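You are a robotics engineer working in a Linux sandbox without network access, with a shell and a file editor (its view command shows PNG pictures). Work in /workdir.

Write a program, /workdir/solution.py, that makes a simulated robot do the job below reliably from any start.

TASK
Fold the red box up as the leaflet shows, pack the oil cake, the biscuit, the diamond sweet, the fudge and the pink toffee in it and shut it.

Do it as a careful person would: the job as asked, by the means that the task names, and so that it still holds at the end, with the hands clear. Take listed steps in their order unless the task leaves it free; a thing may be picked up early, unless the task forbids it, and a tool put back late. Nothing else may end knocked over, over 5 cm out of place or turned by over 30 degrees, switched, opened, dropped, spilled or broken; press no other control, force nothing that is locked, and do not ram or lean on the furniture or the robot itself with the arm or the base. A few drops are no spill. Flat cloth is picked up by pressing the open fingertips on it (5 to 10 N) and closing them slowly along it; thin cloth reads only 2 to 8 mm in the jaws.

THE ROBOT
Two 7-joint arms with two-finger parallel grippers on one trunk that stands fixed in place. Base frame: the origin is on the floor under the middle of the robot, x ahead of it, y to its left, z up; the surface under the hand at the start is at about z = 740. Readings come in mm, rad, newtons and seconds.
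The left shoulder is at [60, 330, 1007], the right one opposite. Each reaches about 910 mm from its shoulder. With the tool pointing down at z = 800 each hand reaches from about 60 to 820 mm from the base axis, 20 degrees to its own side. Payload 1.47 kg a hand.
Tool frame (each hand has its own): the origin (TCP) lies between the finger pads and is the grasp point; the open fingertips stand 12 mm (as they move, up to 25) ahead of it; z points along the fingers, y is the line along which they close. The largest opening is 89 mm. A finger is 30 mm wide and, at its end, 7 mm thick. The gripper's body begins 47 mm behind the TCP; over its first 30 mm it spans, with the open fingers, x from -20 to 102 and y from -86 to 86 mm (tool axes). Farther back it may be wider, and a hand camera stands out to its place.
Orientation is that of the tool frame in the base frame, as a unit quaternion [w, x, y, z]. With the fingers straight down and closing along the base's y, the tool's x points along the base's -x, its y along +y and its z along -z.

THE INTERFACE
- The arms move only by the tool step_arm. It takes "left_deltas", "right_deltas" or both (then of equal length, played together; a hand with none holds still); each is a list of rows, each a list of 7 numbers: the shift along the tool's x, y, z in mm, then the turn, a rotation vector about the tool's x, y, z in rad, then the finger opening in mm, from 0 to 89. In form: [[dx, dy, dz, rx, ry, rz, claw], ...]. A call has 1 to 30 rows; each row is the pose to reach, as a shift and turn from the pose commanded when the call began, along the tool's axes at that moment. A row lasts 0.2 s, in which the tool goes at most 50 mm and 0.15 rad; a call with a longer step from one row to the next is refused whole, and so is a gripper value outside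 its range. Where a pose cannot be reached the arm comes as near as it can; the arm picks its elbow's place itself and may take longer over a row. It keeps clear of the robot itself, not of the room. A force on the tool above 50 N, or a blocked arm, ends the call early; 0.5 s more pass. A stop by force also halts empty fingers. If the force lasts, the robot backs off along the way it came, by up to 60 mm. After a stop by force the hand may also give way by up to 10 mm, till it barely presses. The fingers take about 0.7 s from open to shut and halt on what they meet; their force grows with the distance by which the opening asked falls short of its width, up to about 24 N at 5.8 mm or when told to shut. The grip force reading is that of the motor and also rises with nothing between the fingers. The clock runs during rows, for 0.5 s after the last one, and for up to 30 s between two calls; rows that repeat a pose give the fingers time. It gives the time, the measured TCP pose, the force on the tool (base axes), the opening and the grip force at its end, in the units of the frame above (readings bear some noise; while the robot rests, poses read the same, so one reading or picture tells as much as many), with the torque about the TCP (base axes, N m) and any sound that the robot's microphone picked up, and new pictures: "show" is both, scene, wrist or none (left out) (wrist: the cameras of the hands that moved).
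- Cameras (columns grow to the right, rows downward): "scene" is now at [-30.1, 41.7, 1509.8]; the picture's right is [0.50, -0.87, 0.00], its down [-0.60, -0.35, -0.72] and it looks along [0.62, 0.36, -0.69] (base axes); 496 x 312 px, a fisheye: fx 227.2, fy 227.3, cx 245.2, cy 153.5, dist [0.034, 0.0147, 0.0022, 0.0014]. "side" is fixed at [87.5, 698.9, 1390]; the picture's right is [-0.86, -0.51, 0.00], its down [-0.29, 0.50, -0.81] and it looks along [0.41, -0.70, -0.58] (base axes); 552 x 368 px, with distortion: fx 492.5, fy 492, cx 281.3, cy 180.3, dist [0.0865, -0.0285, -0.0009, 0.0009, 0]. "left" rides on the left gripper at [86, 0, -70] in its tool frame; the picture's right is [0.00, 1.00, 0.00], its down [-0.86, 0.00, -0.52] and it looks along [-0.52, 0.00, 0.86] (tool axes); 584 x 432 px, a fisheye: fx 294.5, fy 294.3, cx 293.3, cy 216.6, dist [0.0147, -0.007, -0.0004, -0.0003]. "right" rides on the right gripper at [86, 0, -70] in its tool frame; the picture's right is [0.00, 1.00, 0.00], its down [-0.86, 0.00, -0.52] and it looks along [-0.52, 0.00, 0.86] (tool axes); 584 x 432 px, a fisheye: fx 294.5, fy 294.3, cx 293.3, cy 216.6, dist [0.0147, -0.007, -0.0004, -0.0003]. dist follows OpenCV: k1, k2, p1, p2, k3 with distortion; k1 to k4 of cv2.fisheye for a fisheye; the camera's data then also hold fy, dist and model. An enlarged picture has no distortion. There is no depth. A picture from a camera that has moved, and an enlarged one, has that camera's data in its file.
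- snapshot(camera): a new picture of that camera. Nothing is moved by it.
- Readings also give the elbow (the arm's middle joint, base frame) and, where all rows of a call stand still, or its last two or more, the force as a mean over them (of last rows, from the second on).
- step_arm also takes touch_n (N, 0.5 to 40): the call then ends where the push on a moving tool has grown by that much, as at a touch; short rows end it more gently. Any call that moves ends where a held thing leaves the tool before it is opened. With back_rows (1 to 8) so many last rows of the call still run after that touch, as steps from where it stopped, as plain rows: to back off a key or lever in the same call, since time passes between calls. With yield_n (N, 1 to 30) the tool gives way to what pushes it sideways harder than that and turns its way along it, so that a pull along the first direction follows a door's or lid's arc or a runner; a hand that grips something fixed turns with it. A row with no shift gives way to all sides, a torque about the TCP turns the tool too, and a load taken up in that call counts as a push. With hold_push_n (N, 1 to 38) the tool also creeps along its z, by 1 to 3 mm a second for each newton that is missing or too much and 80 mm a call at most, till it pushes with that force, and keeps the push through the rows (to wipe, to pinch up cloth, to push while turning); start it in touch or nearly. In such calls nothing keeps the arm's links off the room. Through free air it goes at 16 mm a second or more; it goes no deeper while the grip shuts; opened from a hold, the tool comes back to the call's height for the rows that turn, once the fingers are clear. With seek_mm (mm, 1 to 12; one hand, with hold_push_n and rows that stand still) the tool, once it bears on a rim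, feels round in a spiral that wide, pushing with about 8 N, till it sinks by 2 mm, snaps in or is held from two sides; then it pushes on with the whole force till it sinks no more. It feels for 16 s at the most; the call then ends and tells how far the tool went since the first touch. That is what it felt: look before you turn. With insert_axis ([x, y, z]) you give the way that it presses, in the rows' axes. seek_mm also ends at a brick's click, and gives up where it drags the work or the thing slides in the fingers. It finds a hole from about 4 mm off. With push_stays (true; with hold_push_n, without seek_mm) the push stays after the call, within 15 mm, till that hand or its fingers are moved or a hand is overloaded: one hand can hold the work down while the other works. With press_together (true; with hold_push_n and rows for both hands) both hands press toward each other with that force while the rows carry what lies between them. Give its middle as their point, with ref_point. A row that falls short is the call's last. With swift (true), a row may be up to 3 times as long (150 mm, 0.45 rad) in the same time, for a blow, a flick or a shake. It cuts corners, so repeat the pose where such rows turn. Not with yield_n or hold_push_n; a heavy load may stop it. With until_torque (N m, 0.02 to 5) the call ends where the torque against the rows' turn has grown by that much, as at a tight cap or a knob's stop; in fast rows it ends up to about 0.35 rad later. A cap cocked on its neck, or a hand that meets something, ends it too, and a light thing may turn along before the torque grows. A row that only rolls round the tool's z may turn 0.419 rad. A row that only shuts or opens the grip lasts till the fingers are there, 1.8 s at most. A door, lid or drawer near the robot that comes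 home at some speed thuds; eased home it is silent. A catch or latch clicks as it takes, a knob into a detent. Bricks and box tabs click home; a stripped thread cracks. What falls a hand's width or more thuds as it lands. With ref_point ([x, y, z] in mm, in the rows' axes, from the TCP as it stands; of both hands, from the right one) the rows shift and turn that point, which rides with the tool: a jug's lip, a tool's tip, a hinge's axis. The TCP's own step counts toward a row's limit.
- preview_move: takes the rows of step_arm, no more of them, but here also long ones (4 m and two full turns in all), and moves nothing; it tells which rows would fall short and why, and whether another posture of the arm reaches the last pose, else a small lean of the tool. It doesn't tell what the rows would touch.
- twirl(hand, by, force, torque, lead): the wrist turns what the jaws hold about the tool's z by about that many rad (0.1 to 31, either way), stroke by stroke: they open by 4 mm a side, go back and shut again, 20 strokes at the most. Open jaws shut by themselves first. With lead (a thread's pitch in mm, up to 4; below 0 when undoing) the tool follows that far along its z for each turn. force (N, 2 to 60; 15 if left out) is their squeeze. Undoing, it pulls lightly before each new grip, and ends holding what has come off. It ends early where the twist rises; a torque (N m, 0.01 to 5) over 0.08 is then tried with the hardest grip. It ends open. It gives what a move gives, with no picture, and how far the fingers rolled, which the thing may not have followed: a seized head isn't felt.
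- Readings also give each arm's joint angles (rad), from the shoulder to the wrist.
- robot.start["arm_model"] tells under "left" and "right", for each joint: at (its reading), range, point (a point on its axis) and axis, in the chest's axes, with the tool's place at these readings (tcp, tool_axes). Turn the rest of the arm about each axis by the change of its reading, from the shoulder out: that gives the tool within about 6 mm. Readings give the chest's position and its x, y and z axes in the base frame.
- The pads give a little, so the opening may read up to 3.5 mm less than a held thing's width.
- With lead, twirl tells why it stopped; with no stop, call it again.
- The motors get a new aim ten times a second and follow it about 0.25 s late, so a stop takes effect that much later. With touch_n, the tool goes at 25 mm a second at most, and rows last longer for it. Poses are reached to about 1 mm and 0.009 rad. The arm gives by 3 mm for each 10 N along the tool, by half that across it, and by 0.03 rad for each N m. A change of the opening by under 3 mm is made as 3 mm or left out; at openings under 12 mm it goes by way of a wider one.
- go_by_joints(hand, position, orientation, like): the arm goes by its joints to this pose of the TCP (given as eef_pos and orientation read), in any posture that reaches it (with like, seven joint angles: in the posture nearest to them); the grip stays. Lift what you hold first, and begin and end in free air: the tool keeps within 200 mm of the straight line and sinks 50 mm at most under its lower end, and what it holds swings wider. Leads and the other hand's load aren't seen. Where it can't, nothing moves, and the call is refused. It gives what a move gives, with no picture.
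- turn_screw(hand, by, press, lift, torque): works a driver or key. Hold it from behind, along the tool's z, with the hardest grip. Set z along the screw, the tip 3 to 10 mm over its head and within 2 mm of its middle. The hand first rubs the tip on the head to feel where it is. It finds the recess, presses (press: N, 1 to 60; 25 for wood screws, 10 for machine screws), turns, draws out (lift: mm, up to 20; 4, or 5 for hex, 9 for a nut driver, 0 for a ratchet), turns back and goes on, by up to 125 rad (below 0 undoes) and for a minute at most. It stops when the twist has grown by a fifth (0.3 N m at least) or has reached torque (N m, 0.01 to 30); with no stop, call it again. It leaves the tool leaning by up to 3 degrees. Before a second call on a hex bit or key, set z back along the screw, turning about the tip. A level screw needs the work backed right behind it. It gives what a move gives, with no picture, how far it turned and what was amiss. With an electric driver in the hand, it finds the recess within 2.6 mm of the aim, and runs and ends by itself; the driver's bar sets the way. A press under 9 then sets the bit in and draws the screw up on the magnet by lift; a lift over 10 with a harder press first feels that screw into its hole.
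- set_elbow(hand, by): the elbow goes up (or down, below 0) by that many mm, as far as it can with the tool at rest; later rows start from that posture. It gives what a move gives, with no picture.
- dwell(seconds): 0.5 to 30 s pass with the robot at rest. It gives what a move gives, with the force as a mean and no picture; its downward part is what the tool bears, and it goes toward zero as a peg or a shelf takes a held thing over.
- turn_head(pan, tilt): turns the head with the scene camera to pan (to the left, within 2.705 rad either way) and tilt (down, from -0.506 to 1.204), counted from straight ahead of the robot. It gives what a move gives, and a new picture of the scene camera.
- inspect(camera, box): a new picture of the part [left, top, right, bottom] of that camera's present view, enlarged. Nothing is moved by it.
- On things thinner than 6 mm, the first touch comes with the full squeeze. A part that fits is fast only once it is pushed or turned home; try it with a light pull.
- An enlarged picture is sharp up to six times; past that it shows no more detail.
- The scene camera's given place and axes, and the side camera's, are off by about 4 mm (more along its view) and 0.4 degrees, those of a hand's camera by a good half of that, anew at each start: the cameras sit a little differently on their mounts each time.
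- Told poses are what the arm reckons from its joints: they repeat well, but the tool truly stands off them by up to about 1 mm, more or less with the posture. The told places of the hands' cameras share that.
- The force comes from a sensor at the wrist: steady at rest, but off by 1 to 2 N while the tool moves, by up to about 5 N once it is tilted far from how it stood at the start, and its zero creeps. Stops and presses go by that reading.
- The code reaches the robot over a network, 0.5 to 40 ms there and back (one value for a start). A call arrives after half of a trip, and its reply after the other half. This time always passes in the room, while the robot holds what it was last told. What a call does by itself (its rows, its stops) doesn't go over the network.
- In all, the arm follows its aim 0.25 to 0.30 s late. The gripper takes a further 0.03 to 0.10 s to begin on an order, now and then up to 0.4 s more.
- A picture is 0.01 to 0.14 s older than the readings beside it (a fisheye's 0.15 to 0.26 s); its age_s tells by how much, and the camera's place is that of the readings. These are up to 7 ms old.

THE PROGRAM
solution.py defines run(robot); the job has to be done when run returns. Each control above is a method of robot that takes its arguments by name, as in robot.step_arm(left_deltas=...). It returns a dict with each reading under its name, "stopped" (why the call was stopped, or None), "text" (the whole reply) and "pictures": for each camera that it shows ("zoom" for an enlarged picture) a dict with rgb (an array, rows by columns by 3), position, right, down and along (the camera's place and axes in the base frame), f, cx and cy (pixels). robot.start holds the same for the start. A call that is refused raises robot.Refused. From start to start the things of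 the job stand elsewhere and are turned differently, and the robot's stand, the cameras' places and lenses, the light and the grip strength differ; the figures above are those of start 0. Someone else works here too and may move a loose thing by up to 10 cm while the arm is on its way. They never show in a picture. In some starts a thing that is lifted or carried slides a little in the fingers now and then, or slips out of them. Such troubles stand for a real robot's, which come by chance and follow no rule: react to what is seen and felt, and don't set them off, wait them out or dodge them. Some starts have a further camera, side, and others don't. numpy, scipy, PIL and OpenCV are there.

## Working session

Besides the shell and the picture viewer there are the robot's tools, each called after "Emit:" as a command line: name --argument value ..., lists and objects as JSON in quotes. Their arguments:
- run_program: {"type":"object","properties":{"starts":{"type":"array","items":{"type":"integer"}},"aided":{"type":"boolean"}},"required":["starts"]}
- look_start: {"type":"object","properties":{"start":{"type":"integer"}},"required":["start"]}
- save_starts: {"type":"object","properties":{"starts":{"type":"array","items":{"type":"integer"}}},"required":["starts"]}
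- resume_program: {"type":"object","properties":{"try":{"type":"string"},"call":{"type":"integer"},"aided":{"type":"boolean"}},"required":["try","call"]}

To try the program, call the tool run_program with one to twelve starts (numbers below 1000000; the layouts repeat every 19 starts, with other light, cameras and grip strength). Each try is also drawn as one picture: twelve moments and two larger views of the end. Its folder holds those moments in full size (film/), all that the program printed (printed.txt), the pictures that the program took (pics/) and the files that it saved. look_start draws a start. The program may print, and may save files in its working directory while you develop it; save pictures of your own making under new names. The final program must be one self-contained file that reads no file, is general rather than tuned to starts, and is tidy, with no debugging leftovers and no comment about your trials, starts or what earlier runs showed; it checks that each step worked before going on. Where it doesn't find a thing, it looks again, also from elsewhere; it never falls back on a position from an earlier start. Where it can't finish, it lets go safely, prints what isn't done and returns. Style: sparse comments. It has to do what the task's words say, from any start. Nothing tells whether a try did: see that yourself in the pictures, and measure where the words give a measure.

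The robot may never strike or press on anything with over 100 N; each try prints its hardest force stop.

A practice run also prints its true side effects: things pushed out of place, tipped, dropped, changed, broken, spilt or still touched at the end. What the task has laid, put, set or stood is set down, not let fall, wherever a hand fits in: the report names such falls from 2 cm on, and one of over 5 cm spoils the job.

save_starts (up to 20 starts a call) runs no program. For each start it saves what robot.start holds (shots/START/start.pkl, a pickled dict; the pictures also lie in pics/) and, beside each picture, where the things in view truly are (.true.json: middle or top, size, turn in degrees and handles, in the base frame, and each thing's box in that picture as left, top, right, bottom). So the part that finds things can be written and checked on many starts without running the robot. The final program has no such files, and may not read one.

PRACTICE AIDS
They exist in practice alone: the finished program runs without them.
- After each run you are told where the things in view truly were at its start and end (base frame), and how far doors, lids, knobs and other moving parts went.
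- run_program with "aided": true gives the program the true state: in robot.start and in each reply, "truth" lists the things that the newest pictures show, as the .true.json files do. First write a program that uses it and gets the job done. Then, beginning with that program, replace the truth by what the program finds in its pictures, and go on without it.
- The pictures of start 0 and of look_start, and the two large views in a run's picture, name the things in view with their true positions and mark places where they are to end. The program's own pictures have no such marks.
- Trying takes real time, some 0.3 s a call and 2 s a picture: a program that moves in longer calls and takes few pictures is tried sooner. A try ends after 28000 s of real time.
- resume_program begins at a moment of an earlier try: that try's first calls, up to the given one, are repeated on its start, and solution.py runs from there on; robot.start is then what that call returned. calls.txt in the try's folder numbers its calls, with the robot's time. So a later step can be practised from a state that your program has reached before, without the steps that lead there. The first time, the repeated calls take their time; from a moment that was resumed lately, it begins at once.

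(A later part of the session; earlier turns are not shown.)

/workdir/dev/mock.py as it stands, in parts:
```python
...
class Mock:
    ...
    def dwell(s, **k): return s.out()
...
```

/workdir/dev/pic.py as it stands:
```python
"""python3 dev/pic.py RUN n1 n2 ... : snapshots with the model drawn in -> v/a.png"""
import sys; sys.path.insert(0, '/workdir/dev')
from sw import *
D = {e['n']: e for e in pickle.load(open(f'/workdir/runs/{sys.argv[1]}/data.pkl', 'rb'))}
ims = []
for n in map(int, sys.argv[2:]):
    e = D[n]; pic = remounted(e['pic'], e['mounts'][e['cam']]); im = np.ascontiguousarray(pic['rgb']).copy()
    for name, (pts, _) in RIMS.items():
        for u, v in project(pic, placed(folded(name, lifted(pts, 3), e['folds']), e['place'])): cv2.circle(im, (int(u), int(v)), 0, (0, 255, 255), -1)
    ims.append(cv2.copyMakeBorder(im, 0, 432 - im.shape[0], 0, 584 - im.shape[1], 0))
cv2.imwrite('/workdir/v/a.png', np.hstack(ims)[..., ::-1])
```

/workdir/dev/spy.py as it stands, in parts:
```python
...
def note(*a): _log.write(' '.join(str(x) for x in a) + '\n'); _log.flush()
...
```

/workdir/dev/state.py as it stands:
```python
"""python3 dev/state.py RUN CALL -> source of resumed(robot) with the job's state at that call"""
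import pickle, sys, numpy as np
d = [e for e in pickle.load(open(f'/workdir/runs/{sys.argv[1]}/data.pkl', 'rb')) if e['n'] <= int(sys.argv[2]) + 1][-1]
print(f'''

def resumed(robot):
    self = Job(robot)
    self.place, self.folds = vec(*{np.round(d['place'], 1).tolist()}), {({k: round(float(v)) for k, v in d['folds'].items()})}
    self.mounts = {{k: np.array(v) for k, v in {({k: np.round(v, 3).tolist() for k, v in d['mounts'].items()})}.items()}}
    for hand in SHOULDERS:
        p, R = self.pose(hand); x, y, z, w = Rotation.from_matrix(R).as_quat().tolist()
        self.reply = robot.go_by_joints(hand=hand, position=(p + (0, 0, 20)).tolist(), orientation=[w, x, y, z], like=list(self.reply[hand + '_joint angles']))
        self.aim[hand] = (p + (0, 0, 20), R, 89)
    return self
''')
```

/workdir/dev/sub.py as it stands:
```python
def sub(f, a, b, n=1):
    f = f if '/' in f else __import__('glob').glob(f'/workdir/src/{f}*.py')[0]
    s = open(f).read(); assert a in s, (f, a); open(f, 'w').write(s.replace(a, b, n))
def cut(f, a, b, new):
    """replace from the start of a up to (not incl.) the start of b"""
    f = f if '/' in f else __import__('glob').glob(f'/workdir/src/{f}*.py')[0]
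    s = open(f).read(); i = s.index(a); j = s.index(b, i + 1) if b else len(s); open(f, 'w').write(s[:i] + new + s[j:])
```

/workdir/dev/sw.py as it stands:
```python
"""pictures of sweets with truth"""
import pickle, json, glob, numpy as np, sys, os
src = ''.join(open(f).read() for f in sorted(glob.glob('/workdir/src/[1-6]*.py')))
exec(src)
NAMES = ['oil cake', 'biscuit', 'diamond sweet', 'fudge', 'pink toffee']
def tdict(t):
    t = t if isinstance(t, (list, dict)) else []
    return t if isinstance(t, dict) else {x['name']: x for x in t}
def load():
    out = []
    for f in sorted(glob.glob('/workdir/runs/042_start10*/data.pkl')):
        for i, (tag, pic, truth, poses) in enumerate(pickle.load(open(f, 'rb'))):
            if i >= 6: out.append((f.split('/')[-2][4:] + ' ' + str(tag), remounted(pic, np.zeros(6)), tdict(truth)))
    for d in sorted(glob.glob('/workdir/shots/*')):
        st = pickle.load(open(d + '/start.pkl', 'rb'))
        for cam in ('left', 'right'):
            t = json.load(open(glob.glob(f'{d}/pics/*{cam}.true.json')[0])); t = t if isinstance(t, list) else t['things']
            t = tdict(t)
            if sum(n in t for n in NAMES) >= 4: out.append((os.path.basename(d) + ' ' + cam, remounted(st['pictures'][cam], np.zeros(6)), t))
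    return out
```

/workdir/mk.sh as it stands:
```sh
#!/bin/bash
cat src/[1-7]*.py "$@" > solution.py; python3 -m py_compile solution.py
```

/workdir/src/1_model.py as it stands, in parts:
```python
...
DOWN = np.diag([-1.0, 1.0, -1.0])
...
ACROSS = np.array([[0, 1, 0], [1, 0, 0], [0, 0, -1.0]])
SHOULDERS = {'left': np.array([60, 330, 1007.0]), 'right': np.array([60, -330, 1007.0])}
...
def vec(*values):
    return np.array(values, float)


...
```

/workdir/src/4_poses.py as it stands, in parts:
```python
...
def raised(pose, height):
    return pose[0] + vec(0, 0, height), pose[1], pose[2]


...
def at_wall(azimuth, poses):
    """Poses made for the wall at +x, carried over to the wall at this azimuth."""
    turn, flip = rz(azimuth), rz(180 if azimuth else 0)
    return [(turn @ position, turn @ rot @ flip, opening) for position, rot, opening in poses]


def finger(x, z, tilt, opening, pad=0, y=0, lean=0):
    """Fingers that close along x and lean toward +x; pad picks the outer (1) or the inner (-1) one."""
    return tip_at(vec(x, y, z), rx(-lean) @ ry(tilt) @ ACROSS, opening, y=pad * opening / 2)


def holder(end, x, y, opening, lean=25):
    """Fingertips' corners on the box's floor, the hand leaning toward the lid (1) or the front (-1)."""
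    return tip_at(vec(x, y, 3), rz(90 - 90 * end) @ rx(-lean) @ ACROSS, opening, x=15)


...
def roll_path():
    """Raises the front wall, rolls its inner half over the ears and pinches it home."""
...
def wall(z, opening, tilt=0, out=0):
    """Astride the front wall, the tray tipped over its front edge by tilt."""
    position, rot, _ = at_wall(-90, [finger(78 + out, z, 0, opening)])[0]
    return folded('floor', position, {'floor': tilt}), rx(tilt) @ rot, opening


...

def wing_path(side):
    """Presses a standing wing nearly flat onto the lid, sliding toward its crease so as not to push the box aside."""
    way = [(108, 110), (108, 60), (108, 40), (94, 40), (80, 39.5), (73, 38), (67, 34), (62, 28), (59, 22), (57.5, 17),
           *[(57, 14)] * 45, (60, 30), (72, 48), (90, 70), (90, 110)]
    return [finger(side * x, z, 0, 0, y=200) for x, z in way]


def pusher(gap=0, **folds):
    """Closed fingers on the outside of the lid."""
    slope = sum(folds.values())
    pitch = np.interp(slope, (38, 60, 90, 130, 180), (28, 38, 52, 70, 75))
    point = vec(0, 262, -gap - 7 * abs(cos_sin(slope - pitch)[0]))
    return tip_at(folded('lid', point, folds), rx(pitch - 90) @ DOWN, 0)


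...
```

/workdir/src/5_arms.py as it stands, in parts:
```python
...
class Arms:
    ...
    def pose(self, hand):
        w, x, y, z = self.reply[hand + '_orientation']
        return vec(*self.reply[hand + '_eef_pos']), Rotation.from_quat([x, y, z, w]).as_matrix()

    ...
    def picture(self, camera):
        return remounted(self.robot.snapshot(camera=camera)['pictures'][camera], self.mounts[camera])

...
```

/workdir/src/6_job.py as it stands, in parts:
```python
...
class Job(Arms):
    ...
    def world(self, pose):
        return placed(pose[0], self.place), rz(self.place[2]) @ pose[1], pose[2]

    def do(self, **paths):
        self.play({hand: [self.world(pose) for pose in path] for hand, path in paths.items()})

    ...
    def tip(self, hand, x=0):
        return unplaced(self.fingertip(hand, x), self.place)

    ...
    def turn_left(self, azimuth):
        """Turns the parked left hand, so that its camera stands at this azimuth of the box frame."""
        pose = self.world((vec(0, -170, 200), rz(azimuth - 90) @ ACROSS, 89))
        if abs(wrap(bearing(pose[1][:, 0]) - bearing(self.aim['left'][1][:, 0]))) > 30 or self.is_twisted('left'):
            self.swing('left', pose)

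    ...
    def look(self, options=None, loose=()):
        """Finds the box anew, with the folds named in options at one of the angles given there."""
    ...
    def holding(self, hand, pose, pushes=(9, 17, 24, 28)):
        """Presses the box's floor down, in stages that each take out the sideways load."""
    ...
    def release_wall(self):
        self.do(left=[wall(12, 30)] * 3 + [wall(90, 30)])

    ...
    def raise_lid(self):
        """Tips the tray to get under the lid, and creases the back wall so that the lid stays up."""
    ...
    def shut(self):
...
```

```bash
cd /workdir && W=220 ./L 059_start5 '.' | tail -28; W=200 ./L 059_start2 '.' | awk '/lift_front \(\)/{f=1} f' | head -60
```

```text
[19]  picture<overview snapshot
   == look  -> None [ 441.7 -114.3  182. ] err=[-0.7 -0.7  0. ]  [0.9]
   == arrange () -> None [ 441.7 -114.3  182. ]   
[20] 33.9 calibrate<g  |l F=[-0.2 -0.3  0.1] w=88.8 ERR=[10.  16.9 -8. ] ERRrot=[ 5. -4. 58.] ODD left hand out of reach, approached as far as the arm can: row 5 (row 5: the arm would meet the other arm; short by 22.0 mm
[21] 36.4 let_go<g  |r F=[-0.1 -0.1 -0.2] w=88.8
[22] 38.9 let_go<g  |l F=[-0.2  0.1  0. ] w=88.8
   == let_go () -> None [ 441.7 -114.3  182. ]   
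[23] 41.2 park<overview  |l F=[-0.6  0.  -0.4] w=88.8 ERRrot=[-5.  9. -0.] |r F=[-0.3 -0.  -0.1] w=88.8
[24]  picture<overview snapshot
   == look  -> None [ 441.8 -114.9  182.1] err=[-0.8 -0.1  0.1]  [1.0]
[25] 42.8 calibrate<g  |l F=[-0.2  0.  -0.1] w=88.8 ERR=[17.7 20.4 -9.2] ERRrot=[-9.  4.  3.] ODD left hand out of reach, approached as far as the arm can: row 5 (row 5: the arm would meet the other arm; short by 29.0 mm
[26] 45.3 let_go<g  |r F=[-0.  -0.2  0. ] w=88.8
[27] 47.8 let_go<g  |l F=[-0.1  0.1 -0.1] w=88.8
   == let_go () -> None [ 441.8 -114.9  182.1]   
[28] 50.1 park<overview  |l F=[-0.6 -0.1 -0.3] w=88.8 |r F=[-0.3 -0.1 -0.3] w=88.8
[29]  picture<overview snapshot
   == look  -> None [ 441.9 -114.4  182. ] err=[-0.9 -0.6  0. ]  [1.0]
[30] 51.7 calibrate<g  |l F=[-0.1 -0.2  0.1] w=88.8 ERR=[15.9 17.  -9.2] ODD left hand out of reach, approached as far as the arm can: row 5 (row 5: the arm would meet the other arm; short by 25.0 mm and 0.0 rad)
[31] 54.2 let_go<g  |r F=[-0.  -0.3 -0.2] w=88.8
[32] 56.7 let_go<g  |l F=[-0.4 -0.3 -0.3] w=88.8
   == let_go () -> None [ 441.9 -114.4  182. ]   
[33] 59.0 park<overview  |l F=[-0.6  0.1 -0.3] w=88.8 |r F=[-0.4 -0.1 -0.2] w=88.8
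[34]  picture<overview snapshot
   == look  -> None [ 441.7 -114.6  182. ] err=[-0.7 -0.4  0. ]  [1.0]
[35] 61.6 let_go<g  |r F=[ 0.1 -0.4 -0.2] w=88.8
[36] 64.1 let_go<g  |l F=[-0.2  0.  -0.7] w=88.8
   == let_go () -> None [ 441.7 -114.6  182. ]   
real 153
   == lift_front () -> True [ 469.2 -240.4  187.2]   
[135] 264.1 roll_front<g  |l F=[0.1 0.6 0.2] w=0.0 |r F=[-0.8  0.2 -0.6] w=50.0
[136] 265.2 touch<holding  |r F=[-0.3  0.  -0.5] w=50.0
[137] 266.7 holding<roll_front  |r F=[3.  1.6 9.7] w=51.1 gf=2.6
[138] 268.2 holding<roll_front  |r F=[ 1.9  1.3 17.8] w=51.5 gf=4.4
[139] 269.8 holding<roll_front  |r F=[ 2.6  0.9 26.3] w=52.9 gf=7.4
[140] 271.3 holding<roll_front  |r F=[ 1.4  0.3 29.7] w=53.3 gf=8.8
[141] 277.4 roll_front<g  |l F=[-2.   2.4  2.7] w=9.4 IW=120 FW=90 WT=59 LFE=90 RFE=90 RS=89
[142] 279.3 pinch_home<roll_front  |l F=[-0.7  1.9  2.6] w=9.7
[143] 281.1 roll_front<g  |l F=[-0.4  0.   1.5] w=47.9 gf=20.0 STOP stopped in row 6 (right hand): the force on the tool passed its limit at 52 N (the readings are from after the stop); the commanded 
[144] 282.6 holding<roll_front  |r F=[-0.5  0.3 -0.9] w=49.7 ERR=[ 6.5 -5.1 19.5] ERRrot=[ -8. -13.   4.]
[145] 285.4 let_go<g  |r F=[-0.2  0.4 -0.9] w=59.8
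[146] 286.4 touch<let_go  |l F=[-0.2  0.4  0. ] w=47.9 gf=19.6
[147] 289.1 let_go<g  |l F=[-0.1  0.1 -0.5] w=58.0 <red box [471.0, -256.0, 742.0] -173.0 0> IW=66 WT=25 FW=50 RFE=86 LFE=85
   == let_go () -> None [ 469.2 -240.4  187.2]   
[148] 291.1 park<overview  |l F=[-0.3 -0.2  0. ] w=88.9 |r F=[-0.2  0.8 -0.7] w=88.6
[149]  picture<overview snapshot
   == look  -> None [ 471.5 -254.8  187.6] err=[-0.7 -1.2  0.6]  [0.64]
[150] 293.2 roll_front<g  |l F=[-0.2  0.5  0.4] w=0.0 |r F=[-0.2  0.3 -0.8] w=49.7
[151] 294.3 touch<holding  |r F=[-0.3  0.4 -0.5] w=49.7
[152] 295.8 holding<roll_front  |r F=[3.  1.6 9.9] w=50.4 gf=3.2
[153] 297.4 holding<roll_front  |r F=[ 1.8  1.1 17.8] w=51.1 gf=4.4
[154] 298.9 holding<roll_front  |r F=[ 2.4  0.9 25.9] w=52.6 gf=7.3
[155] 300.4 holding<roll_front  |r F=[ 2.3  0.4 30.3] w=52.9 gf=9.2
[156] 306.0 roll_front<g  |l F=[-0.4  2.5  5.8] w=29.9 gf=12.1 IW=87 FW=42 WT=37
[157] 307.9 pinch_home<roll_front  |l F=[-1.5 -0.1  5.3] w=30.2 gf=12.0 FW=39 RFE=90 LFE=90
[158] 309.8 pinch_home<roll_front  |l F=[-1.9 -0.3  4. ] w=30.2 gf=11.9
[159] 311.8 pinch_home<roll_front  |l F=[-1.3 -2.   6.1] w=30.2 gf=11.8 RFE=93 LFE=93
[160] 313.6 roll_front<g  |l F=[-0.2  0.4 -0.1] w=41.0 IW=66 WT=31 FW=43 RFE=85
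[161] 314.8 holding<roll_front  |r F=[-0.3  0.3 -0.8] w=49.7 left-tool
[162] 315.8 holding<roll_front  |r F=[-0.3  0.4 -0.8] w=49.7
[163] 318.1 park<overview  |l F=[-0.5 -0.1 -0.2] w=88.9 |r F=[-0.1  0.8 -0.8] w=88.6 LFE=84
[164]  picture<overview snapshot
   == look  -> None [ 472.3 -255.7  187.3] err=[-0.5 -1.2  0.3] {'front': 0, 'top': 5, 'inner': 5} [0.71]
   == roll_front () -> False [ 472.3 -255.7  187.3]   
[165] 320.2 roll_front<g  |l F=[-0.2  0.5  0.3] w=0.0 |r F=[-0.4  0.5 -0.5] w=49.7
[166] 321.3 touch<holding  |r F=[-0.2  0.5 -0.5] w=49.7
[167] 322.9 holding<roll_front  |r F=[2.8 1.8 9.3] w=50.4 gf=2.4
[168] 324.4 holding<roll_front  |r F=[ 1.7  0.6 17.8] w=51.1 gf=4.4
[169] 325.9 holding<roll_front  |r F=[ 3.   1.  25.4] w=51.8 gf=7.3
[170] 327.4 holding<roll_front  |r F=[ 1.8  0.7 29.4] w=52.9 gf=8.9
[171] 333.5 roll_front<g  |l F=[-1.1  2.9  5.8] w=29.9 gf=11.0 IW=87 WT=38
[172] 335.4 pinch_home<roll_front  |l F=[-1.1 -1.5  5.7] w=29.9 gf=10.7 FW=38 RFE=90 LFE=90
[173] 337.4 pinch_home<roll_front  |l F=[-1.2 -2.3  5.2] w=29.9 gf=10.1 RFE=93 LFE=93
[174] 339.3 pinch_home<roll_front  |l F=[-1.1 -3.   5.4] w=30.2 gf=10.4 RFE=96 LFE=96
[175] 341.2 roll_front<g  |l F=[-0.3  0.3  0. ] w=40.3 IW=66 WT=31 FW=44 RFE=85
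[176] 342.3 holding<roll_front  |r F=[-0.4  0.3 -0.8] w=49.7 left-tool
[177] 343.2 holding<roll_front  |r F=[-0.2  0.4 -0.8] w=49.7
[178] 345.6 park<overview  |l F=[-0.2 -0.3 -0. ] w=88.6 ERRrot=[  4.   0. -10.] |r F=[-0.   0.9 -0.5] w=88.6 LFE=85
[179]  picture<overview snapshot
   == look  -> None [ 473.8 -256.1  187. ] err=[-0.9 -0.8  0. ] {'front': 0, 'top': 5, 'inner': 5} [0.72]
   == roll_front () -> False [ 473.8 -256.1  187. ]   
[180] 348.3 let_go<g  |r F=[-0.3  0.4 -1. ] w=88.6
[181] 350.8 let_go<g  |l F=[-0.2  0.2 -0.1] w=88.6
   == let_go () -> None [ 473.8 -256.1  187. ]   
real 860
```

```bash
cd /workdir && for r in runs/05[3-9]*; do b=$(basename $r); echo "--- $b"; W=150 ./L $b '.' | grep -B2 '== lift_front' | grep '== look'; W=150 ./L $b 'roll_front<g  \|l F=[^|]*$|pinch_home|lock_tabs<.*(WT|HEARD)' ; done
```

```text
--- 053_start17
--- 053_start7
--- 054_start7
--- 055_start7
--- 056_start0
--- 057_start0
--- 057_start1
   == look  -> None [ 457.6 -141.1  182.7] err=[-1.7 -0.8 -0.3] {'front': 22} [0.97]
[157] 317.5 roll_front<g  |l F=[-2.7  3.5  5.2] w=17.3 gf=21.0 IW=91 FW=89 WT=78 LFE=90 RFE=90 LS=90
[158] 319.5 pinch_home<roll_front  |l F=[ 0.5 -1.4  8. ] w=9.4 IW=109 WT=71
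[159] 322.0 roll_front<g  |l F=[-0.3  0.3  0.9] w=39.6 WT=76 IW=104 RS=90
[162] 328.5 lock_tabs<g  |l F=[ 8.7 -7.6 25.1] w=0.0 WT=90 IW=90
--- 057_start17
   == look  -> None [ 454.9 -242.6  181.3] err=[ 1.1 -0.4  0.3] {'front': 21} [0.96]
[160] 319.8 roll_front<g  |l F=[-2.6  6.   4.5] w=20.3 gf=18.5 IW=81 FW=89 WT=84 RFE=90 LFE=90 RS=90
[161] 321.8 pinch_home<roll_front  |l F=[ 2.4 -3.   7.9] w=9.1 IW=109 WT=71
[162] 324.3 roll_front<g  |l F=[-0.1  0.3 -0.1] w=39.5 WT=76 IW=103
[165] 331.6 lock_tabs<g  |l F=[ 7.5 -7.4 21.7] w=0.0 WT=89 IW=90
--- 057_start7
   == look  -> None [ 449.8 -283.9  179.3] err=[ 1.2 -0.1  0.3] {'front': 23} [0.94]
[140] 277.5 roll_front<g  |l F=[-4.3  5.8  5.4] w=22.9 gf=25.3 IW=67 WT=94 FW=89 LFE=90 RFE=90 RS=90
[141] 279.5 pinch_home<roll_front  |l F=[ 3.7 -7.8 12. ] w=9.5 IW=109 WT=71
[142] 281.4 roll_front<g  |l F=[-0.2  0.3  0.5] w=39.6 WT=77 IW=102
[145] 287.9 lock_tabs<g  |l F=[ 7.3 -7.6 20.1] w=0.0 WT=89 IW=90
--- 058_start0
   == look  -> None [414.5 -44.1 190.6] err=[-0.6 -0.8 -0.4] {'front': -4} [0.8]
   == look  -> None [414.2 -47.  190.8] err=[-1.4 -0.8 -0.2] {'front': 22} [0.79]
[163] 325.2 roll_front<g  |l F=[-1.1  4.5  4.3] w=18.0 gf=17.4 IW=91 FW=89 WT=78 LFE=90 RFE=90
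[164] 327.1 pinch_home<roll_front  |l F=[ 0.7 -1.2  5.7] w=9.3 IW=109 WT=71
[165] 328.9 roll_front<g  |l F=[ 0.  -1.  -0.4] w=40.5 WT=75 IW=104 LS=90
[168] 335.3 lock_tabs<g  |l F=[ 9.1 -9.7 30.4] w=0.0 WT=92 IW=87
--- 058_start7
   == look  -> None [ 453.  -287.9  179.4] err=[ 1.   0.9 -0.6] {'front': 24} [0.93]
[164] 321.7 roll_front<g  |l F=[-3.7  4.6  6.2] w=21.2 gf=22.5 IW=73 WT=90 FW=89 LFE=90 RFE=90
[165] 323.6 pinch_home<roll_front  |l F=[-0.6 -1.4  9. ] w=14.8 gf=24.6 IW=98 WT=74
[166] 325.6 pinch_home<roll_front  |l F=[ 2.5 -6.1 11.2] w=9.2 IW=109 WT=71
[167] 327.5 roll_front<g  |l F=[-0.5 -0.1  0.7] w=40.3 WT=76 IW=103 LS=90
[170] 334.1 lock_tabs<g  |l F=[ 7.  -6.9 19.9] w=0.0 WT=89 IW=90
--- 059_start2
   == look  -> None [ 469.2 -240.4  187.2] err=[-1.4 -1.5  0.2] {'front': 22} [0.95]
[141] 277.4 roll_front<g  |l F=[-2.   2.4  2.7] w=9.4 IW=120 FW=90 WT=59 LFE=90 RFE=90 RS=89
[142] 279.3 pinch_home<roll_front  |l F=[-0.7  1.9  2.6] w=9.7
[143] 281.1 roll_front<g  |l F=[-0.4  0.   1.5] w=47.9 gf=20.0 STOP stopped in row 6 (right hand): the force on the tool passed its limit at 52 N (the
[156] 306.0 roll_front<g  |l F=[-0.4  2.5  5.8] w=29.9 gf=12.1 IW=87 FW=42 WT=37
[157] 307.9 pinch_home<roll_front  |l F=[-1.5 -0.1  5.3] w=30.2 gf=12.0 FW=39 RFE=90 LFE=90
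[158] 309.8 pinch_home<roll_front  |l F=[-1.9 -0.3  4. ] w=30.2 gf=11.9
[159] 311.8 pinch_home<roll_front  |l F=[-1.3 -2.   6.1] w=30.2 gf=11.8 RFE=93 LFE=93
[160] 313.6 roll_front<g  |l F=[-0.2  0.4 -0.1] w=41.0 IW=66 WT=31 FW=43 RFE=85
[171] 333.5 roll_front<g  |l F=[-1.1  2.9  5.8] w=29.9 gf=11.0 IW=87 WT=38
[172] 335.4 pinch_home<roll_front  |l F=[-1.1 -1.5  5.7] w=29.9 gf=10.7 FW=38 RFE=90 LFE=90
[173] 337.4 pinch_home<roll_front  |l F=[-1.2 -2.3  5.2] w=29.9 gf=10.1 RFE=93 LFE=93
[174] 339.3 pinch_home<roll_front  |l F=[-1.1 -3.   5.4] w=30.2 gf=10.4 RFE=96 LFE=96
[175] 341.2 roll_front<g  |l F=[-0.3  0.3  0. ] w=40.3 IW=66 WT=31 FW=44 RFE=85
--- 059_start3
   == look  -> None [ 440.2 -178.8  180.7] err=[ 1.8  0.7 -0.3] {'front': 21} [0.9]
[146] 290.8 roll_front<g  |l F=[-2.7  1.1  5. ] w=17.2 gf=21.8 IW=93 FW=89 WT=76 RFE=90 LFE=90 RS=90
[147] 292.8 pinch_home<roll_front  |l F=[-0.8 -3.2  7.9] w=9.2 IW=109 WT=71
[148] 295.3 roll_front<g  |l F=[-0.3  0.   0.6] w=40.0 WT=76 IW=103 LS=90
[151] 301.8 lock_tabs<g  |l F=[ 7.8 -6.6 22.2] w=0.0 WT=91 IW=88
--- 059_start5
--- 059_start6
   == look  -> None [ 432.4 -169.3  186.5] err=[-1.4  0.5  0.5] {'front': 19} [0.92]
[146] 289.0 roll_front<g  |l F=[-2.8  4.3  5.2] w=19.2 gf=21.3 IW=85 FW=89 WT=82 LFE=90 RFE=90 RS=90
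[147] 291.0 pinch_home<roll_front  |l F=[-0.1 -3.6  8.2] w=9.2 IW=109 WT=71
[148] 292.7 roll_front<g  |l F=[-0.  -0.2 -0.4] w=40.4 WT=75 IW=104 LS=90
[151] 299.3 lock_tabs<g  |l F=[ 6.7 -9.2 23.9] w=0.0 WT=90 IW=89
--- 059_start8
   == look  -> None [ 461.6 -159.6  185.5] err=[ 2.2 -1.6  0.5] {'front': 21} [0.96]
[175] 349.2 roll_front<g  |l F=[ 1.4 -0.6 10.5] w=10.8 IW=109 FW=90 WT=70 RFE=90 LFE=90 RS=90
[176] 351.2 pinch_home<roll_front  |l F=[0.6 2.4 5.4] w=9.2
[177] 353.8 roll_front<g  |l F=[-0.4  0.5  0.2] w=39.6 WT=76 IW=103 LS=90
[180] 360.4 lock_tabs<g  |l F=[ 7.8 -8.3 25. ] w=0.0 WT=89 IW=90
--- 059_start9
   == look  -> None [ 458.3 -206.8  185.6] err=[ 1.6 -0.4  0.6] {'front': 23} [0.94]
[163] 324.0 roll_front<g  |l F=[-4.8  5.6  2.5] w=20.4 gf=18.3 IW=80 FW=89 WT=85 RFE=90 LFE=90
[164] 325.9 pinch_home<roll_front  |l F=[ 0.9 -4.5  8.9] w=9.2 IW=109 WT=71
[165] 328.5 roll_front<g  |l F=[-0.  -0.1  0.2] w=40.3 WT=76 IW=104 LS=90
[168] 335.4 lock_tabs<g  |l F=[ 8.1 -7.1 22.6] w=0.0 WT=90 IW=89
```

```bash
cd /workdir && for r in 057_start0 057_start17 058_start0 058_start7 059_start3 059_start6 059_start8; do echo "--- $r"; W=400 ./L $r 'squeeze|== pick' | sed -e 's/.*w=/w=/' -e 's/   == pick (.\([a-z ]*\).*/\1;/' | tr '\n' ' '; echo; done; W=250 ./L 059_start9 '.' | awk '/put \(.oil/{f=1} f' | head -30
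```

```text
--- 057_start0

--- 057_start17

--- 058_start0
w=39.6 gf=4.2 oil cake; w=48.9 gf=6.0 biscuit; w=31.5 gf=4.2 ERRrot=[ 5. -8. -1.] diamond sweet; w=29.7 gf=3.7 fudge; w=33.6 gf=3.3 pink toffee; 
--- 058_start7
w=41.2 gf=2.6 w=39.2 gf=5.0 oil cake; w=48.8 gf=4.0 biscuit; w=32.0 gf=2.9 diamond sweet; w=29.5 gf=2.4 w=29.5 gf=4.1 fudge; w=32.4 w=30.4 w=29.5 w=28.4 w=26.5 w=25.6 w=24.5 w=22.3 pink toffee; w=33.7 gf=3.0 pink toffee; 
--- 059_start3
w=41.6 gf=4.1 left-tool w=40.7 gf=2.3 w=38.4 gf=4.4 left-tool w=37.3 gf=3.1 oil cake; w=48.8 gf=3.8 biscuit; w=32.4 gf=7.9 diamond sweet; w=29.7 gf=3.3 fudge; w=33.6 gf=4.0 pink toffee; 
--- 059_start6
w=40.8 gf=4.1 left-tool w=40.4 gf=2.1 w=36.4 gf=9.0 left-tool w=39.2 gf=7.9 left-tool w=37.6 gf=2.4 w=35.2 gf=6.3 left-tool w=34.4 gf=2.9 oil cake; w=47.6 w=45.6 w=44.8 w=43.6 w=41.6 w=40.8 w=39.6 w=37.6 biscuit; w=48.0 w=48.0 gf=5.0 biscuit; w=31.6 gf=3.9 diamond sweet; w=29.6 gf=4.3 fudge; w=33.6 gf=3.4 pink toffee; 
--- 059_start8
w=40.7 gf=3.2 oil cake; w=48.4 gf=3.4 biscuit; w=31.7 gf=4.6 diamond sweet; w=29.7 gf=4.0 fudge; w=33.7 gf=4.2 pink toffee; 
   == put ('oil cake', array([ 491.5, -148.9,  370.9]), 0) -> True [ 450.6 -129.8  179.9]   
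[238] 527.6 fly<view  |l F=[ 0.1 -0.2  0.3] w=88.8
[239]  picture<view snapshot
   == look  -> None [ 451.7 -129.9  180. ] err=[ 0.3 -3.1  0. ]  [0.78]
[240] 529.5 fly<view  |l F=[-0.6  0.1  0. ] w=88.8
[241]  picture<view snapshot
      see oil cake [ 492.7 -147.7    0. ] 0.33 err=[-0.3  1.3] -0
[242] 532.5 fly<view  |l F=[-0.1 -0.1  0.2] w=88.8
[243]  picture<view snapshot
      see oil cake [ 493.1 -148.5    0. ] 0.3 err=[0.1 0.5] -0
[244] 537.1 fly<view  |l F=[-0.2 -0.2  0.4] w=88.8
[245]  picture<view snapshot
      see oil cake [ 493.9 -148.5    0. ] 0.28 err=[0.9 0.5] -0
[246] 540.1 fly<view  |l F=[-0.  -0.3  0.3] w=88.8
[247]  picture<view snapshot
      see oil cake [ 493.3 -149.5    0. ] 0.32 err=[ 0.3 -0.5] -0
[248] 541.5 fly<view  |l F=[-0.2 -0.6  0.3] w=88.8
[249]  picture<view snapshot
      see oil cake [ 494.  -147.1    0. ] 0.26 err=[1.  1.9] -0
[250] 545.3 fly<view  |l F=[-0.1 -0.2  0.2] w=88.8
[251]  picture<view snapshot
      see oil cake [524.4 -64.8   0. ] 0.09 err=[31.4 84.2] -0
[252] 546.7 fly<view  |l F=[-0.4 -0.6  0.4] w=88.8
[253]  picture<view snapshot
      see oil cake [662.4 194.4   0. ] 0.13 err=[169.4 343.4] -0
[254] 549.3 let_go<g  |r F=[-0.3  0.   0.1] w=88.8
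[255] 551.9 let_go<g  |l F=[-0.1  0.   0.1] w=88.8
   == let_go () -> None [ 451.7 -129.9  180. ]   
real 1435
```

View /workdir/runs/059_start5/film.png

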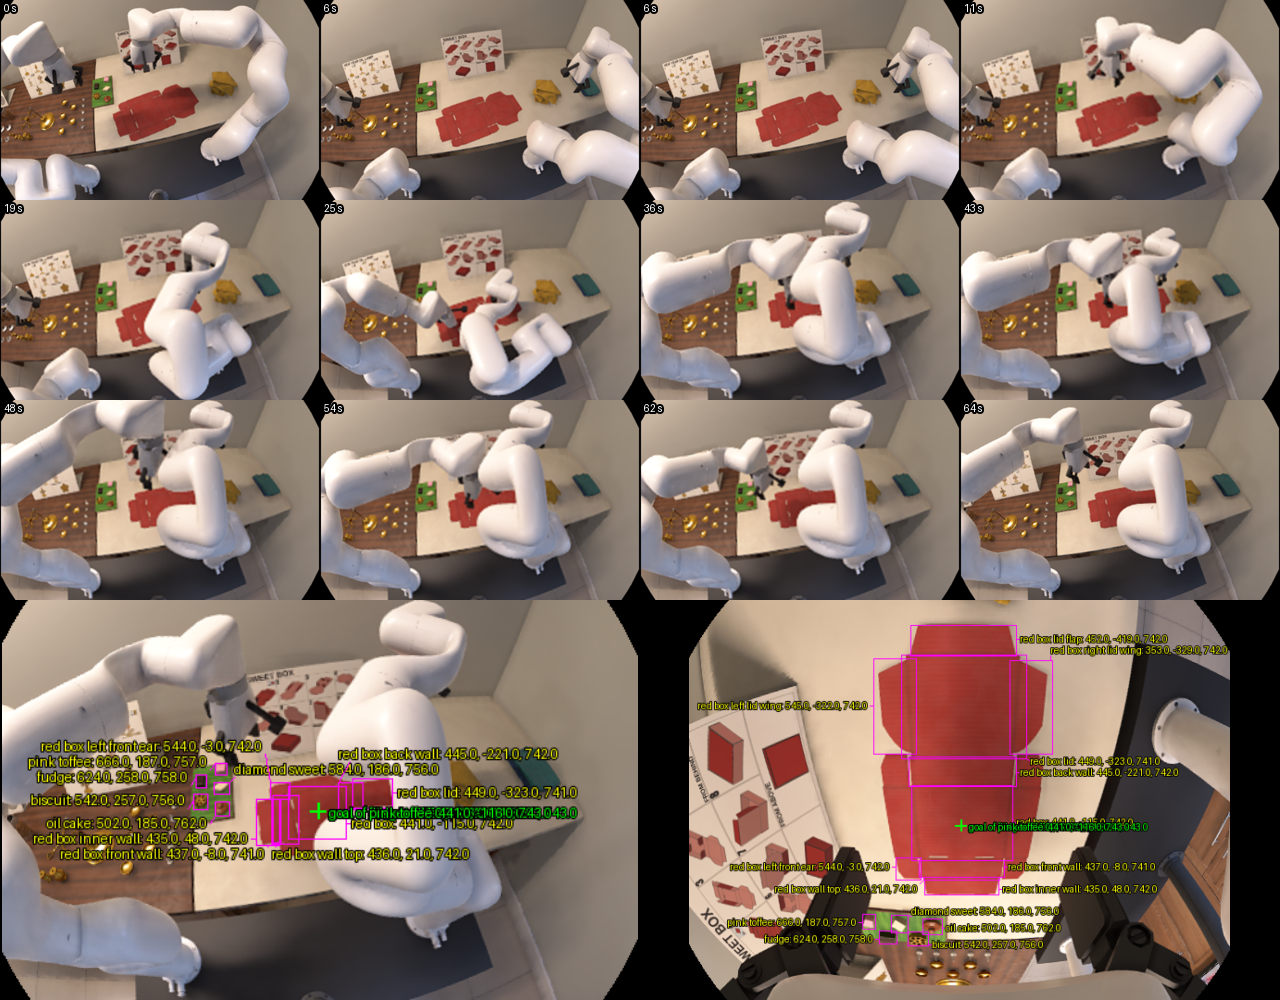

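```bash
cd /workdir && W=220 ./L 059_start5 '.' | head -24; head -c 1500 runs/059_start5/calls.txt; ls runs/059_start5; grep -h 'q=' runs/059*/log.txt | grep -v swing | cut -c1-200 | head -20
```

```text
[1] 2.9 swing<stand_aside go_by_joints |l F=[-0.3 -0.2 -0.1] w=88.8 q=[ -30  -39   -2  137   -1   82 -121]
[2] 4.9 swing<stand_aside go_by_joints |r F=[ 0.2 -0.5  0.3] w=88.8 q=[ -38  -37   -2  136   -1   81 -130]
[3] 6.0 find_card<fold_tray turn_head
[4]  picture<find_card snapshot
[5] 9.4 calibrate<g  |r F=[-0.2 -0.9 -0.2] w=88.8
[6]  picture<calibrate snapshot
[7] 11.3 calibrate<g  |r F=[-0.7 -0.  -0.1] w=88.8
[8]  picture<calibrate snapshot
[9] 15.0 calibrate<g  |r F=[-0.  -0.  -0.1] w=88.8
[10]  picture<calibrate snapshot
[11] 18.8 calibrate<g  |r F=[-0.1 -0.3 -0.1] w=88.8
[12]  picture<calibrate snapshot
   == calibrate ('right',) -> True [357.4 -35.5 190.9] err=[-0.5 -0.4 -0.1]  [0.98]
[13] 21.9 park<overview  |l F=[-0.3  0.7 -0.1] w=88.8 |r F=[-0.1  0.  -0.1] w=88.8
[14]  picture<overview snapshot
   == look  -> None [357.2 -35.7 190.9] err=[-0.3 -0.3 -0.1]  [0.99]
[15] 24.5 arrange<g  |l F=[ 1.1 -2.3  7.8] w=0.0 |r F=[ 1.9 -1.   7.2] w=0.0
[16] 29.1 slide<arrange  |l F=[ 1.9 -1.7  6.9] w=0.0 |r F=[ 2.3 -3.1  9. ] w=0.0 <red box [441.0, -115.0, 742.0] -178.0 0>
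[17] 30.2 arrange<g  |l F=[-0.1 -0.   0. ] w=0.0 |r F=[ 0.1 -0.2 -0.1] w=0.0
[18] 32.3 park<overview  |l F=[ 0.2 -0.7  0.4] w=88.8 |r F=[ 0.3 -0.3  0.1] w=88.8
[19]  picture<overview snapshot
   == look  -> None [ 441.7 -114.3  182. ] err=[-0.7 -0.7  0. ]  [0.9]
   == arrange () -> None [ 441.7 -114.3  182. ]   
[20] 33.9 calibrate<g  |l F=[-0.2 -0.3  0.1] w=88.8 ERR=[10.  16.9 -8. ] ERRrot=[ 5. -4. 58.] ODD left hand out of reach, approached as far as the arm can: row 5 (row 5: the arm would meet the other arm; short by 22.0 mm
1 2.9 s go_by_joints
2 4.9 s go_by_joints
3 6.0 s turn_head
4 6.0 s snapshot
5 9.4 s step_arm
6 9.4 s snapshot
7 11.3 s step_arm
8 11.3 s snapshot
9 15.0 s step_arm
10 15.0 s snapshot
11 18.8 s step_arm
12 18.8 s snapshot
13 21.9 s step_arm
14 21.9 s snapshot
15 24.5 s step_arm
16 29.1 s step_arm
17 30.2 s step_arm
18 32.3 s step_arm
19 32.3 s snapshot
20 33.9 s step_arm
21 36.4 s step_arm
22 38.9 s step_arm
23 41.2 s step_arm
24 41.2 s snapshot
25 42.8 s step_arm
26 45.3 s step_arm
27 47.8 s step_arm
28 50.1 s step_arm
29 50.1 s snapshot
30 51.7 s step_arm
31 54.2 s step_arm
32 56.7 s step_arm
33 59.0 s step_arm
34 59.0 s snapshot
35 61.6 s step_arm
36 64.1 s step_arm
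calls.txt
data.pkl
film
film.png
log.txt
pics
printed.txt
solution.py
[133] 264.9 lift_front<g  |l F=[ 0.1 -3.3  2.1] w=40.7 gf=1.8 q=[ 36  28  31 116 103 -34 -37] IW=20 WT=23 FW=45
[134] 266.9 lift_front<g  |l F=[-0.1  0.2 -0.1] w=40.5 q=[ -20   52   72  105  136  -43 -114] IW=8 WT=9 FW=17
[137] 271.4 park<overview  |l F=[-0.4 -0.2  0.5] w=88.8 ERRrot=[-8.  6.  3.] q=[  13   54   65   67  133  -85 -109] |r F=[-0.1  0.7 -0.1] w=88.8
[133] 262.4 lift_front<g  |l F=[-0.1 -3.2  2. ] w=40.0 gf=1.8 q=[ 67  25  -1 115 121 -28 -41] IW=12 WT=27 FW=44
[134] 264.2 lift_front<g  |l F=[-0.5 -0.   0.2] w=39.6 q=[ -18   38   64  113  152  -33 -117] IW=3 WT=11
[137] 268.8 park<overview  |l F=[-0.4 -0.3  0.6] w=88.8 q=[  13   45   56   76  144  -78 -105] |r F=[ 0.8  0.5 -0.3] w=88.8
[162] 319.0 lift_front<g  |l F=[ 1.3 -2.2  2. ] w=40.5 q=[ 40  26  24 116 106 -33 -36] IW=9 WT=22 FW=48
[163] 320.9 lift_front<g  |l F=[-0.   0.6  0.8] w=40.0 q=[ -22   47   69  108  141  -39 -114] IW=2 WT=9
[166] 325.4 park<overview  |l F=[-0.4  0.5  0.6] w=88.9 q=[  10   51   62   70  136  -83 -107] |r F=[0.1 0.7 0.2] w=88.9
```

```bash
cd /workdir && W=230 ./L 059_start6 '.' | awk '/put \(.oil/{f=1} f' | grep -v 'fly<view\|picture<' | head -44 | cut -c1-190
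```

```text
   == put ('oil cake', array([ 489.4, -149.8,  371.6]), 0) -> True [ 448.2 -131.2  180.6]   
   == look  -> None [ 448.9 -130.6  179.8] err=[ 0.1 -2.4 -0.2]  [0.8]
      see oil cake [ 488.6 -148.2    0. ] 0.37 err=[-0.4  1.8] -0
   == spot ('oil cake',) -> None [ 448.9 -130.6  179.8]   
   == pack ('oil cake',) -> None [ 448.9 -130.6  179.8]   
      see biscuit [430. 186.   0.] 0.36 err=[-0. -1.] -0
      see diamond sweet [475.2 118.   69. ] 0.72 err=[ 0.2 -0. ] 1
      see fudge [510.8 191.6   0. ] 0.54 err=[-1.2 -0.4] 3
   == spot ('biscuit',) -> None [ 448.9 -130.6  179.8]   
[228] 495.7 fly<pick  |l F=[-0.5  0.1 -0.3] w=64.8 <biscuit [427.0, 143.0, 756.0] -79.0 0>
[229] 496.5 pick<g  |l F=[ 0.1 -0.2  0. ] w=64.4
[230] 500.4 touch<pick  |l F=[-0.3 -0.4  0.5] w=64.8
[231] 501.4 pick<g  |l F=[-0.2 -0.   0. ] w=64.4
[232] 503.2 squeeze<pick  |l F=[-0.2 -0.3 -0.1] w=47.6
[233] 504.8 squeeze<pick  |l F=[-0.2 -0.3 -0.1] w=45.6
[234] 506.3 squeeze<pick  |l F=[-0.3 -0.3 -0. ] w=44.8
[235] 507.9 squeeze<pick  |l F=[-0.3 -0.3 -0. ] w=43.6
[236] 509.5 squeeze<pick  |l F=[-0.2 -0.3 -0. ] w=41.6
[237] 511.0 squeeze<pick  |l F=[-0.3 -0.3 -0. ] w=40.8
[238] 512.4 squeeze<pick  |l F=[-0.3 -0.3 -0. ] w=39.6
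[239] 514.0 squeeze<pick  |l F=[-0.2 -0.3 -0. ] w=37.6
[240] 515.6 pick<g  |l F=[-0.2 -0.3 -0. ] w=64.4
[241] 516.9 pick<g  |l F=[0. 0. 0.] w=64.4
   == pick ('biscuit', array([430., 186., 270.]), 0, np.float64(65.0)) -> False [ 448.9 -130.6  179.8]   
      see biscuit [427.2 142.4   0. ] 0.5 err=[ 0.2 -0.6] 0
      see diamond sweet [475.6 118.4  66. ] 0.7 err=[0.6 0.4] -2
      see fudge [515.2 192.    0. ] 0.53 err=[ 3.2 -0. ] 3
   == spot ('biscuit',) -> None [ 448.9 -130.6  179.8]   
[244] 521.0 fly<pick  |l F=[-0.5  0.2 -0.5] w=64.8
[245] 521.8 pick<g  |l F=[ 0.  -0.1  0. ] w=64.8
[246] 525.8 touch<pick  |l F=[-0.2 -0.   0.6] w=64.8
[247] 526.8 pick<g  |l F=[-0.1 -0.2 -0.2] w=64.8
[248] 528.5 squeeze<pick  |l F=[-0.2 -0.1  0. ] w=48.0
[249] 530.1 squeeze<pick  |l F=[-0.2 -0.1 -0. ] w=48.0 gf=5.0
[250] 531.5 pick<g  |l F=[-0.1 -0.2 -0.3] w=48.0 gf=5.4 <biscuit [427.0, 142.0, 811.0] -79.0 0>
   == pick ('biscuit', array([427.2, 142.4, 315. ]), 0, np.float64(65.0)) -> True [ 448.9 -130.6  179.8]   
[251] 535.8 fly<put  |l F=[-0.3 -0.1 -0.1] w=48.0 gf=4.7 <biscuit [470.0, -97.0, 812.0] 45.0 0>
[252] 539.7 touch<put  |l F=[-0.1 -0.  -0.2] w=48.0 gf=4.3 <biscuit [470.0, -97.0, 779.0] 45.0 0>
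[253] 543.5 touch<put  |l F=[-0.3 -0.   0.5] w=48.0 gf=4.2 <biscuit [470.0, -98.0, 751.0] 45.0 0>
[254] 545.1 put<g  |l F=[-0.2 -0.3 -0.1] w=55.6
[255] 546.4 put<g  |l F=[ 0.  -0.3 -0.2] w=55.6
   == put ('biscuit', array([470. , -97.7, 438.8]), 0) -> True [ 448.9 -130.6  179.8]   
   == look  -> None [ 448.2 -130.8  180.3] err=[ 0.8 -2.2  0.3]  [0.82]
      see biscuit [469.6 -98.1   0. ] 0.53 err=[-0.4 -1.1] 0
```

```bash
cd /workdir && W=200 ./L 059_start8 '.' | grep -B3 -A2 '== fold_tuck'; W=200 ./L 059_start2 '.' | grep -B4 '== lift_front'; python3 dev/state.py 059_start8 208 | head -7; python3 dev/state.py 059_start2 134 | head -7; python3 dev/pic.py 059_start9 241 243 247
```

```text
[206] 442.5 fold_tuck<g  |r F=[ 0.1 -2.4 -0.4] w=3.3
[207] 447.1 fold_tuck<g  |r F=[ 0.2 -2.3 -0.5] w=2.9
[208] 449.9 fold_tuck<g  |r F=[-0.2  0.3  0.5] w=49.9 LF=86
   == fold_tuck () -> True [ 450. -132.  180.]   
[209] 455.7 crease_wings<fold_lid  |r F=[3.6 2.5 0.9] w=0.0 <red box [459.0, -129.0, 742.0] -177.0 0> RLW=118
[210] 461.3 crease_wings<fold_lid  |r F=[3.5 2.  1.6] w=0.0
[132] 259.7 holding<lift_front  |r F=[-0.5  0.2 -0.9] w=50.0
[133] 262.0 park<overview  |l F=[-0.2  0.1  0. ] w=88.9 |r F=[-0.2  0.5 -0.8] w=88.9
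[134]  picture<overview snapshot
   == look  -> None [ 469.2 -240.4  187.2] err=[-1.4 -1.5  0.2] {'front': 22} [0.95]
   == lift_front () -> True [ 469.2 -240.4  187.2]   


def resumed(robot):
    self = Job(robot)
    self.place, self.folds = vec(*[461.6, -159.6, 185.5]), {('side', 1): 90, ('ear', 1, 1): 82, ('ear', 1, -1): 82, ('side', -1): 90, ('ear', -1, 1): 82, ('ear', -1, -1): 82, 'front': 90, 'top': 90, 'inner': 90}
    self.mounts = {k: np.array(v) for k, v in {'scene': [0.0, 0.0, 0.0, 0.0, 0.0, 0.0], 'left': [2.032, 0.21, 2.67, -0.028, -0.14, 0.192], 'right': [1.882, 2.522, 1.362, -0.152, 0.157, -0.087]}.items()}
    for hand in SHOULDERS:


def resumed(robot):
    self = Job(robot)
    self.place, self.folds = vec(*[469.0, -240.0, 187.4]), {('side', 1): 85, ('ear', 1, 1): 82, ('ear', 1, -1): 82, ('side', -1): 85, ('ear', -1, 1): 82, ('ear', -1, -1): 82, 'front': 21, 'top': 5, 'inner': 5}
    self.mounts = {k: np.array(v) for k, v in {'scene': [0.0, 0.0, 0.0, 0.0, 0.0, 0.0], 'left': [1.084, 0.007, 2.597, 0.059, 0.093, -0.109], 'right': [0.728, 0.346, -0.219, -0.232, 0.159, -0.124]}.items()}
    for hand in SHOULDERS:
```

View /workdir/v/a.png

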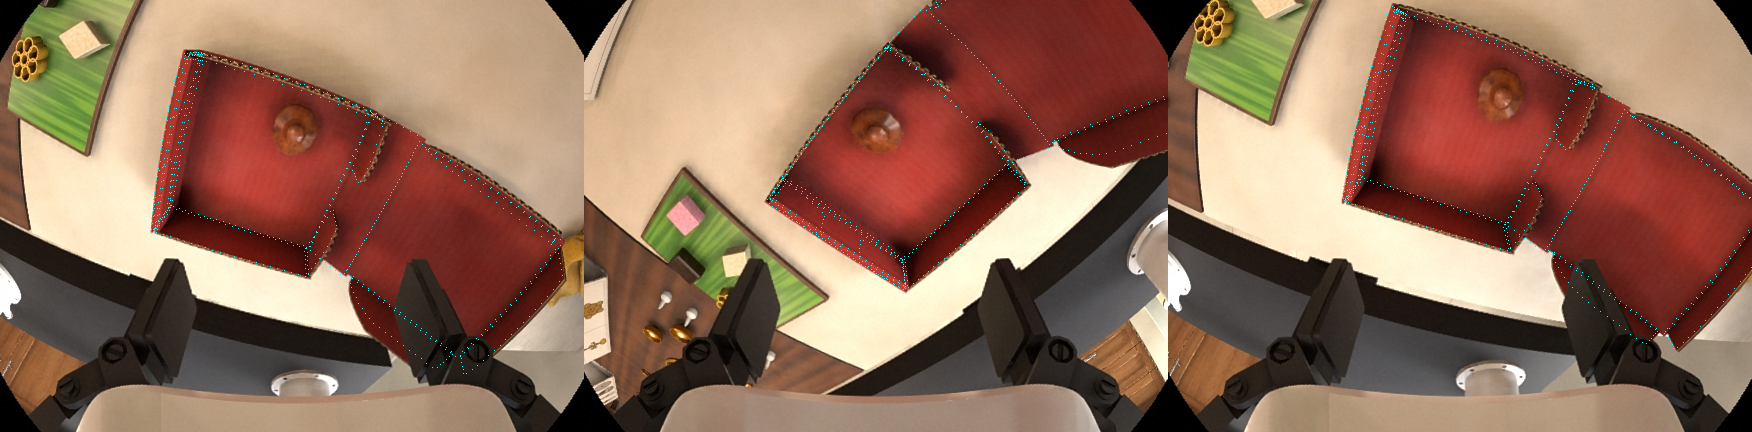

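```bash
cd /workdir && cat > /tmp/ed.py <<'EOF'
import sys; sys.path.insert(0,'dev')
from sub import *
cut('4', "def wing_path(side):", "def pusher(", '''def wing_path(side):
    """A slanted finger presses a standing wing nearly flat onto the lid, and the lid onto the table."""
    way = [(116, 120), (116, 90), (106, 58), (98, 48), (90, 38.5), (84, 37.5), (78, 36), (72, 33), (67, 29), (62, 23),
           (58, 18), *[(56, 15)] * 45, (60, 32), (75, 50), (90, 75), (90, 120)]
    return [finger(side * x, z, -25 * side, 0, y=215) for x, z in way]


''')
EOF
python3 /tmp/ed.py
cat > dev/r1.py <<'EOF'


def run(robot):
    self = Job(robot)
    for hand in SHOULDERS:
        self.aim[hand] = (*self.pose(hand), 89)
    if robot.start['time'] > 400:
        self.place, self.folds = vec(450, -132, 180), {('side', 1): 90, ('ear', 1, 1): 82, ('ear', 1, -1): 82, ('side', -1): 90, ('ear', -1, 1): 82, ('ear', -1, -1): 82, 'front': 90, 'top': 90, 'inner': 90, ('wing', 1): 72, ('wing', -1): 72, 'tuck': 85, 'back': 13}
        self.mounts['left'] = np.array([2.032, 0.21, 2.67, -0.028, -0.14, 0.192])
        self.aim['left'] = self.world(wall(12, 0))
        self.do(right=[(vec(0, 260, 200), ACROSS, 0)])
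        for side in (1, -1):
            path = wing_path(side)
            for part in (path[:3], path[3:5], path[5:7], path[7:9], path[9:13], path[13:50], path[56:]):
                self.do(right=part)
        self.do(right=[(vec(0, 330, 200), DOWN, 0)])
        self.folds.update({('wing', 1): 92, ('wing', -1): 92})
        self.raise_lid()
        self.release_wall()
        self.look({'back': range(0, 71, 10)}, ['back'])
        self.shut()
        self.robot.dwell(seconds=10)
        self.picture('left')
    else:
        self.place, self.folds = vec(469.2, -240.4, 187.2), {('side', 1): 85, ('ear', 1, 1): 82, ('ear', 1, -1): 82, ('side', -1): 85, ('ear', -1, 1): 82, ('ear', -1, -1): 82, 'front': 22, 'top': 5, 'inner': 5}
        hold, path = holder(1, 0, 35, 50), at_wall(-90, roll_path())
        self.turn_left(180)
        self.do(right=[raised(hold, 70), raised(hold, 4)], left=[raised(path[0], 80), path[0]])
        with self.holding('right', hold):
            self.do(left=path[:10])
            for p in path[10:]:
                self.do(left=[p])
                note('   ', [(k, round(self.robot.T['red box ' + k]['now'])) for k in ('front wall', 'wall top', 'inner wall')], self.tip('left'))
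            self.picture('left')
            self.do(left=[wall(8, 12)] * 2 + [wall(8, 70, out=-22)] * 4)
            self.do(left=[wall(90, 70, out=-22)])
EOF
./mk.sh dev/r1.py dev/spy.py; cat dev/sw.py
```

```text
"""pictures of sweets with truth"""
import pickle, json, glob, numpy as np, sys, os
src = ''.join(open(f).read() for f in sorted(glob.glob('/workdir/src/[1-6]*.py')))
exec(src)
NAMES = ['oil cake', 'biscuit', 'diamond sweet', 'fudge', 'pink toffee']
def tdict(t):
    t = t if isinstance(t, (list, dict)) else []
    return t if isinstance(t, dict) else {x['name']: x for x in t}
def load():
    out = []
    for f in sorted(glob.glob('/workdir/runs/042_start10*/data.pkl')):
        for i, (tag, pic, truth, poses) in enumerate(pickle.load(open(f, 'rb'))):
            if i >= 6: out.append((f.split('/')[-2][4:] + ' ' + str(tag), remounted(pic, np.zeros(6)), tdict(truth)))
    for d in sorted(glob.glob('/workdir/shots/*')):
        st = pickle.load(open(d + '/start.pkl', 'rb'))
        for cam in ('left', 'right'):
            t = json.load(open(glob.glob(f'{d}/pics/*{cam}.true.json')[0])); t = t if isinstance(t, list) else t['things']
            t = tdict(t)
            if sum(n in t for n in NAMES) >= 4: out.append((os.path.basename(d) + ' ' + cam, remounted(st['pictures'][cam], np.zeros(6)), t))
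    return out
```

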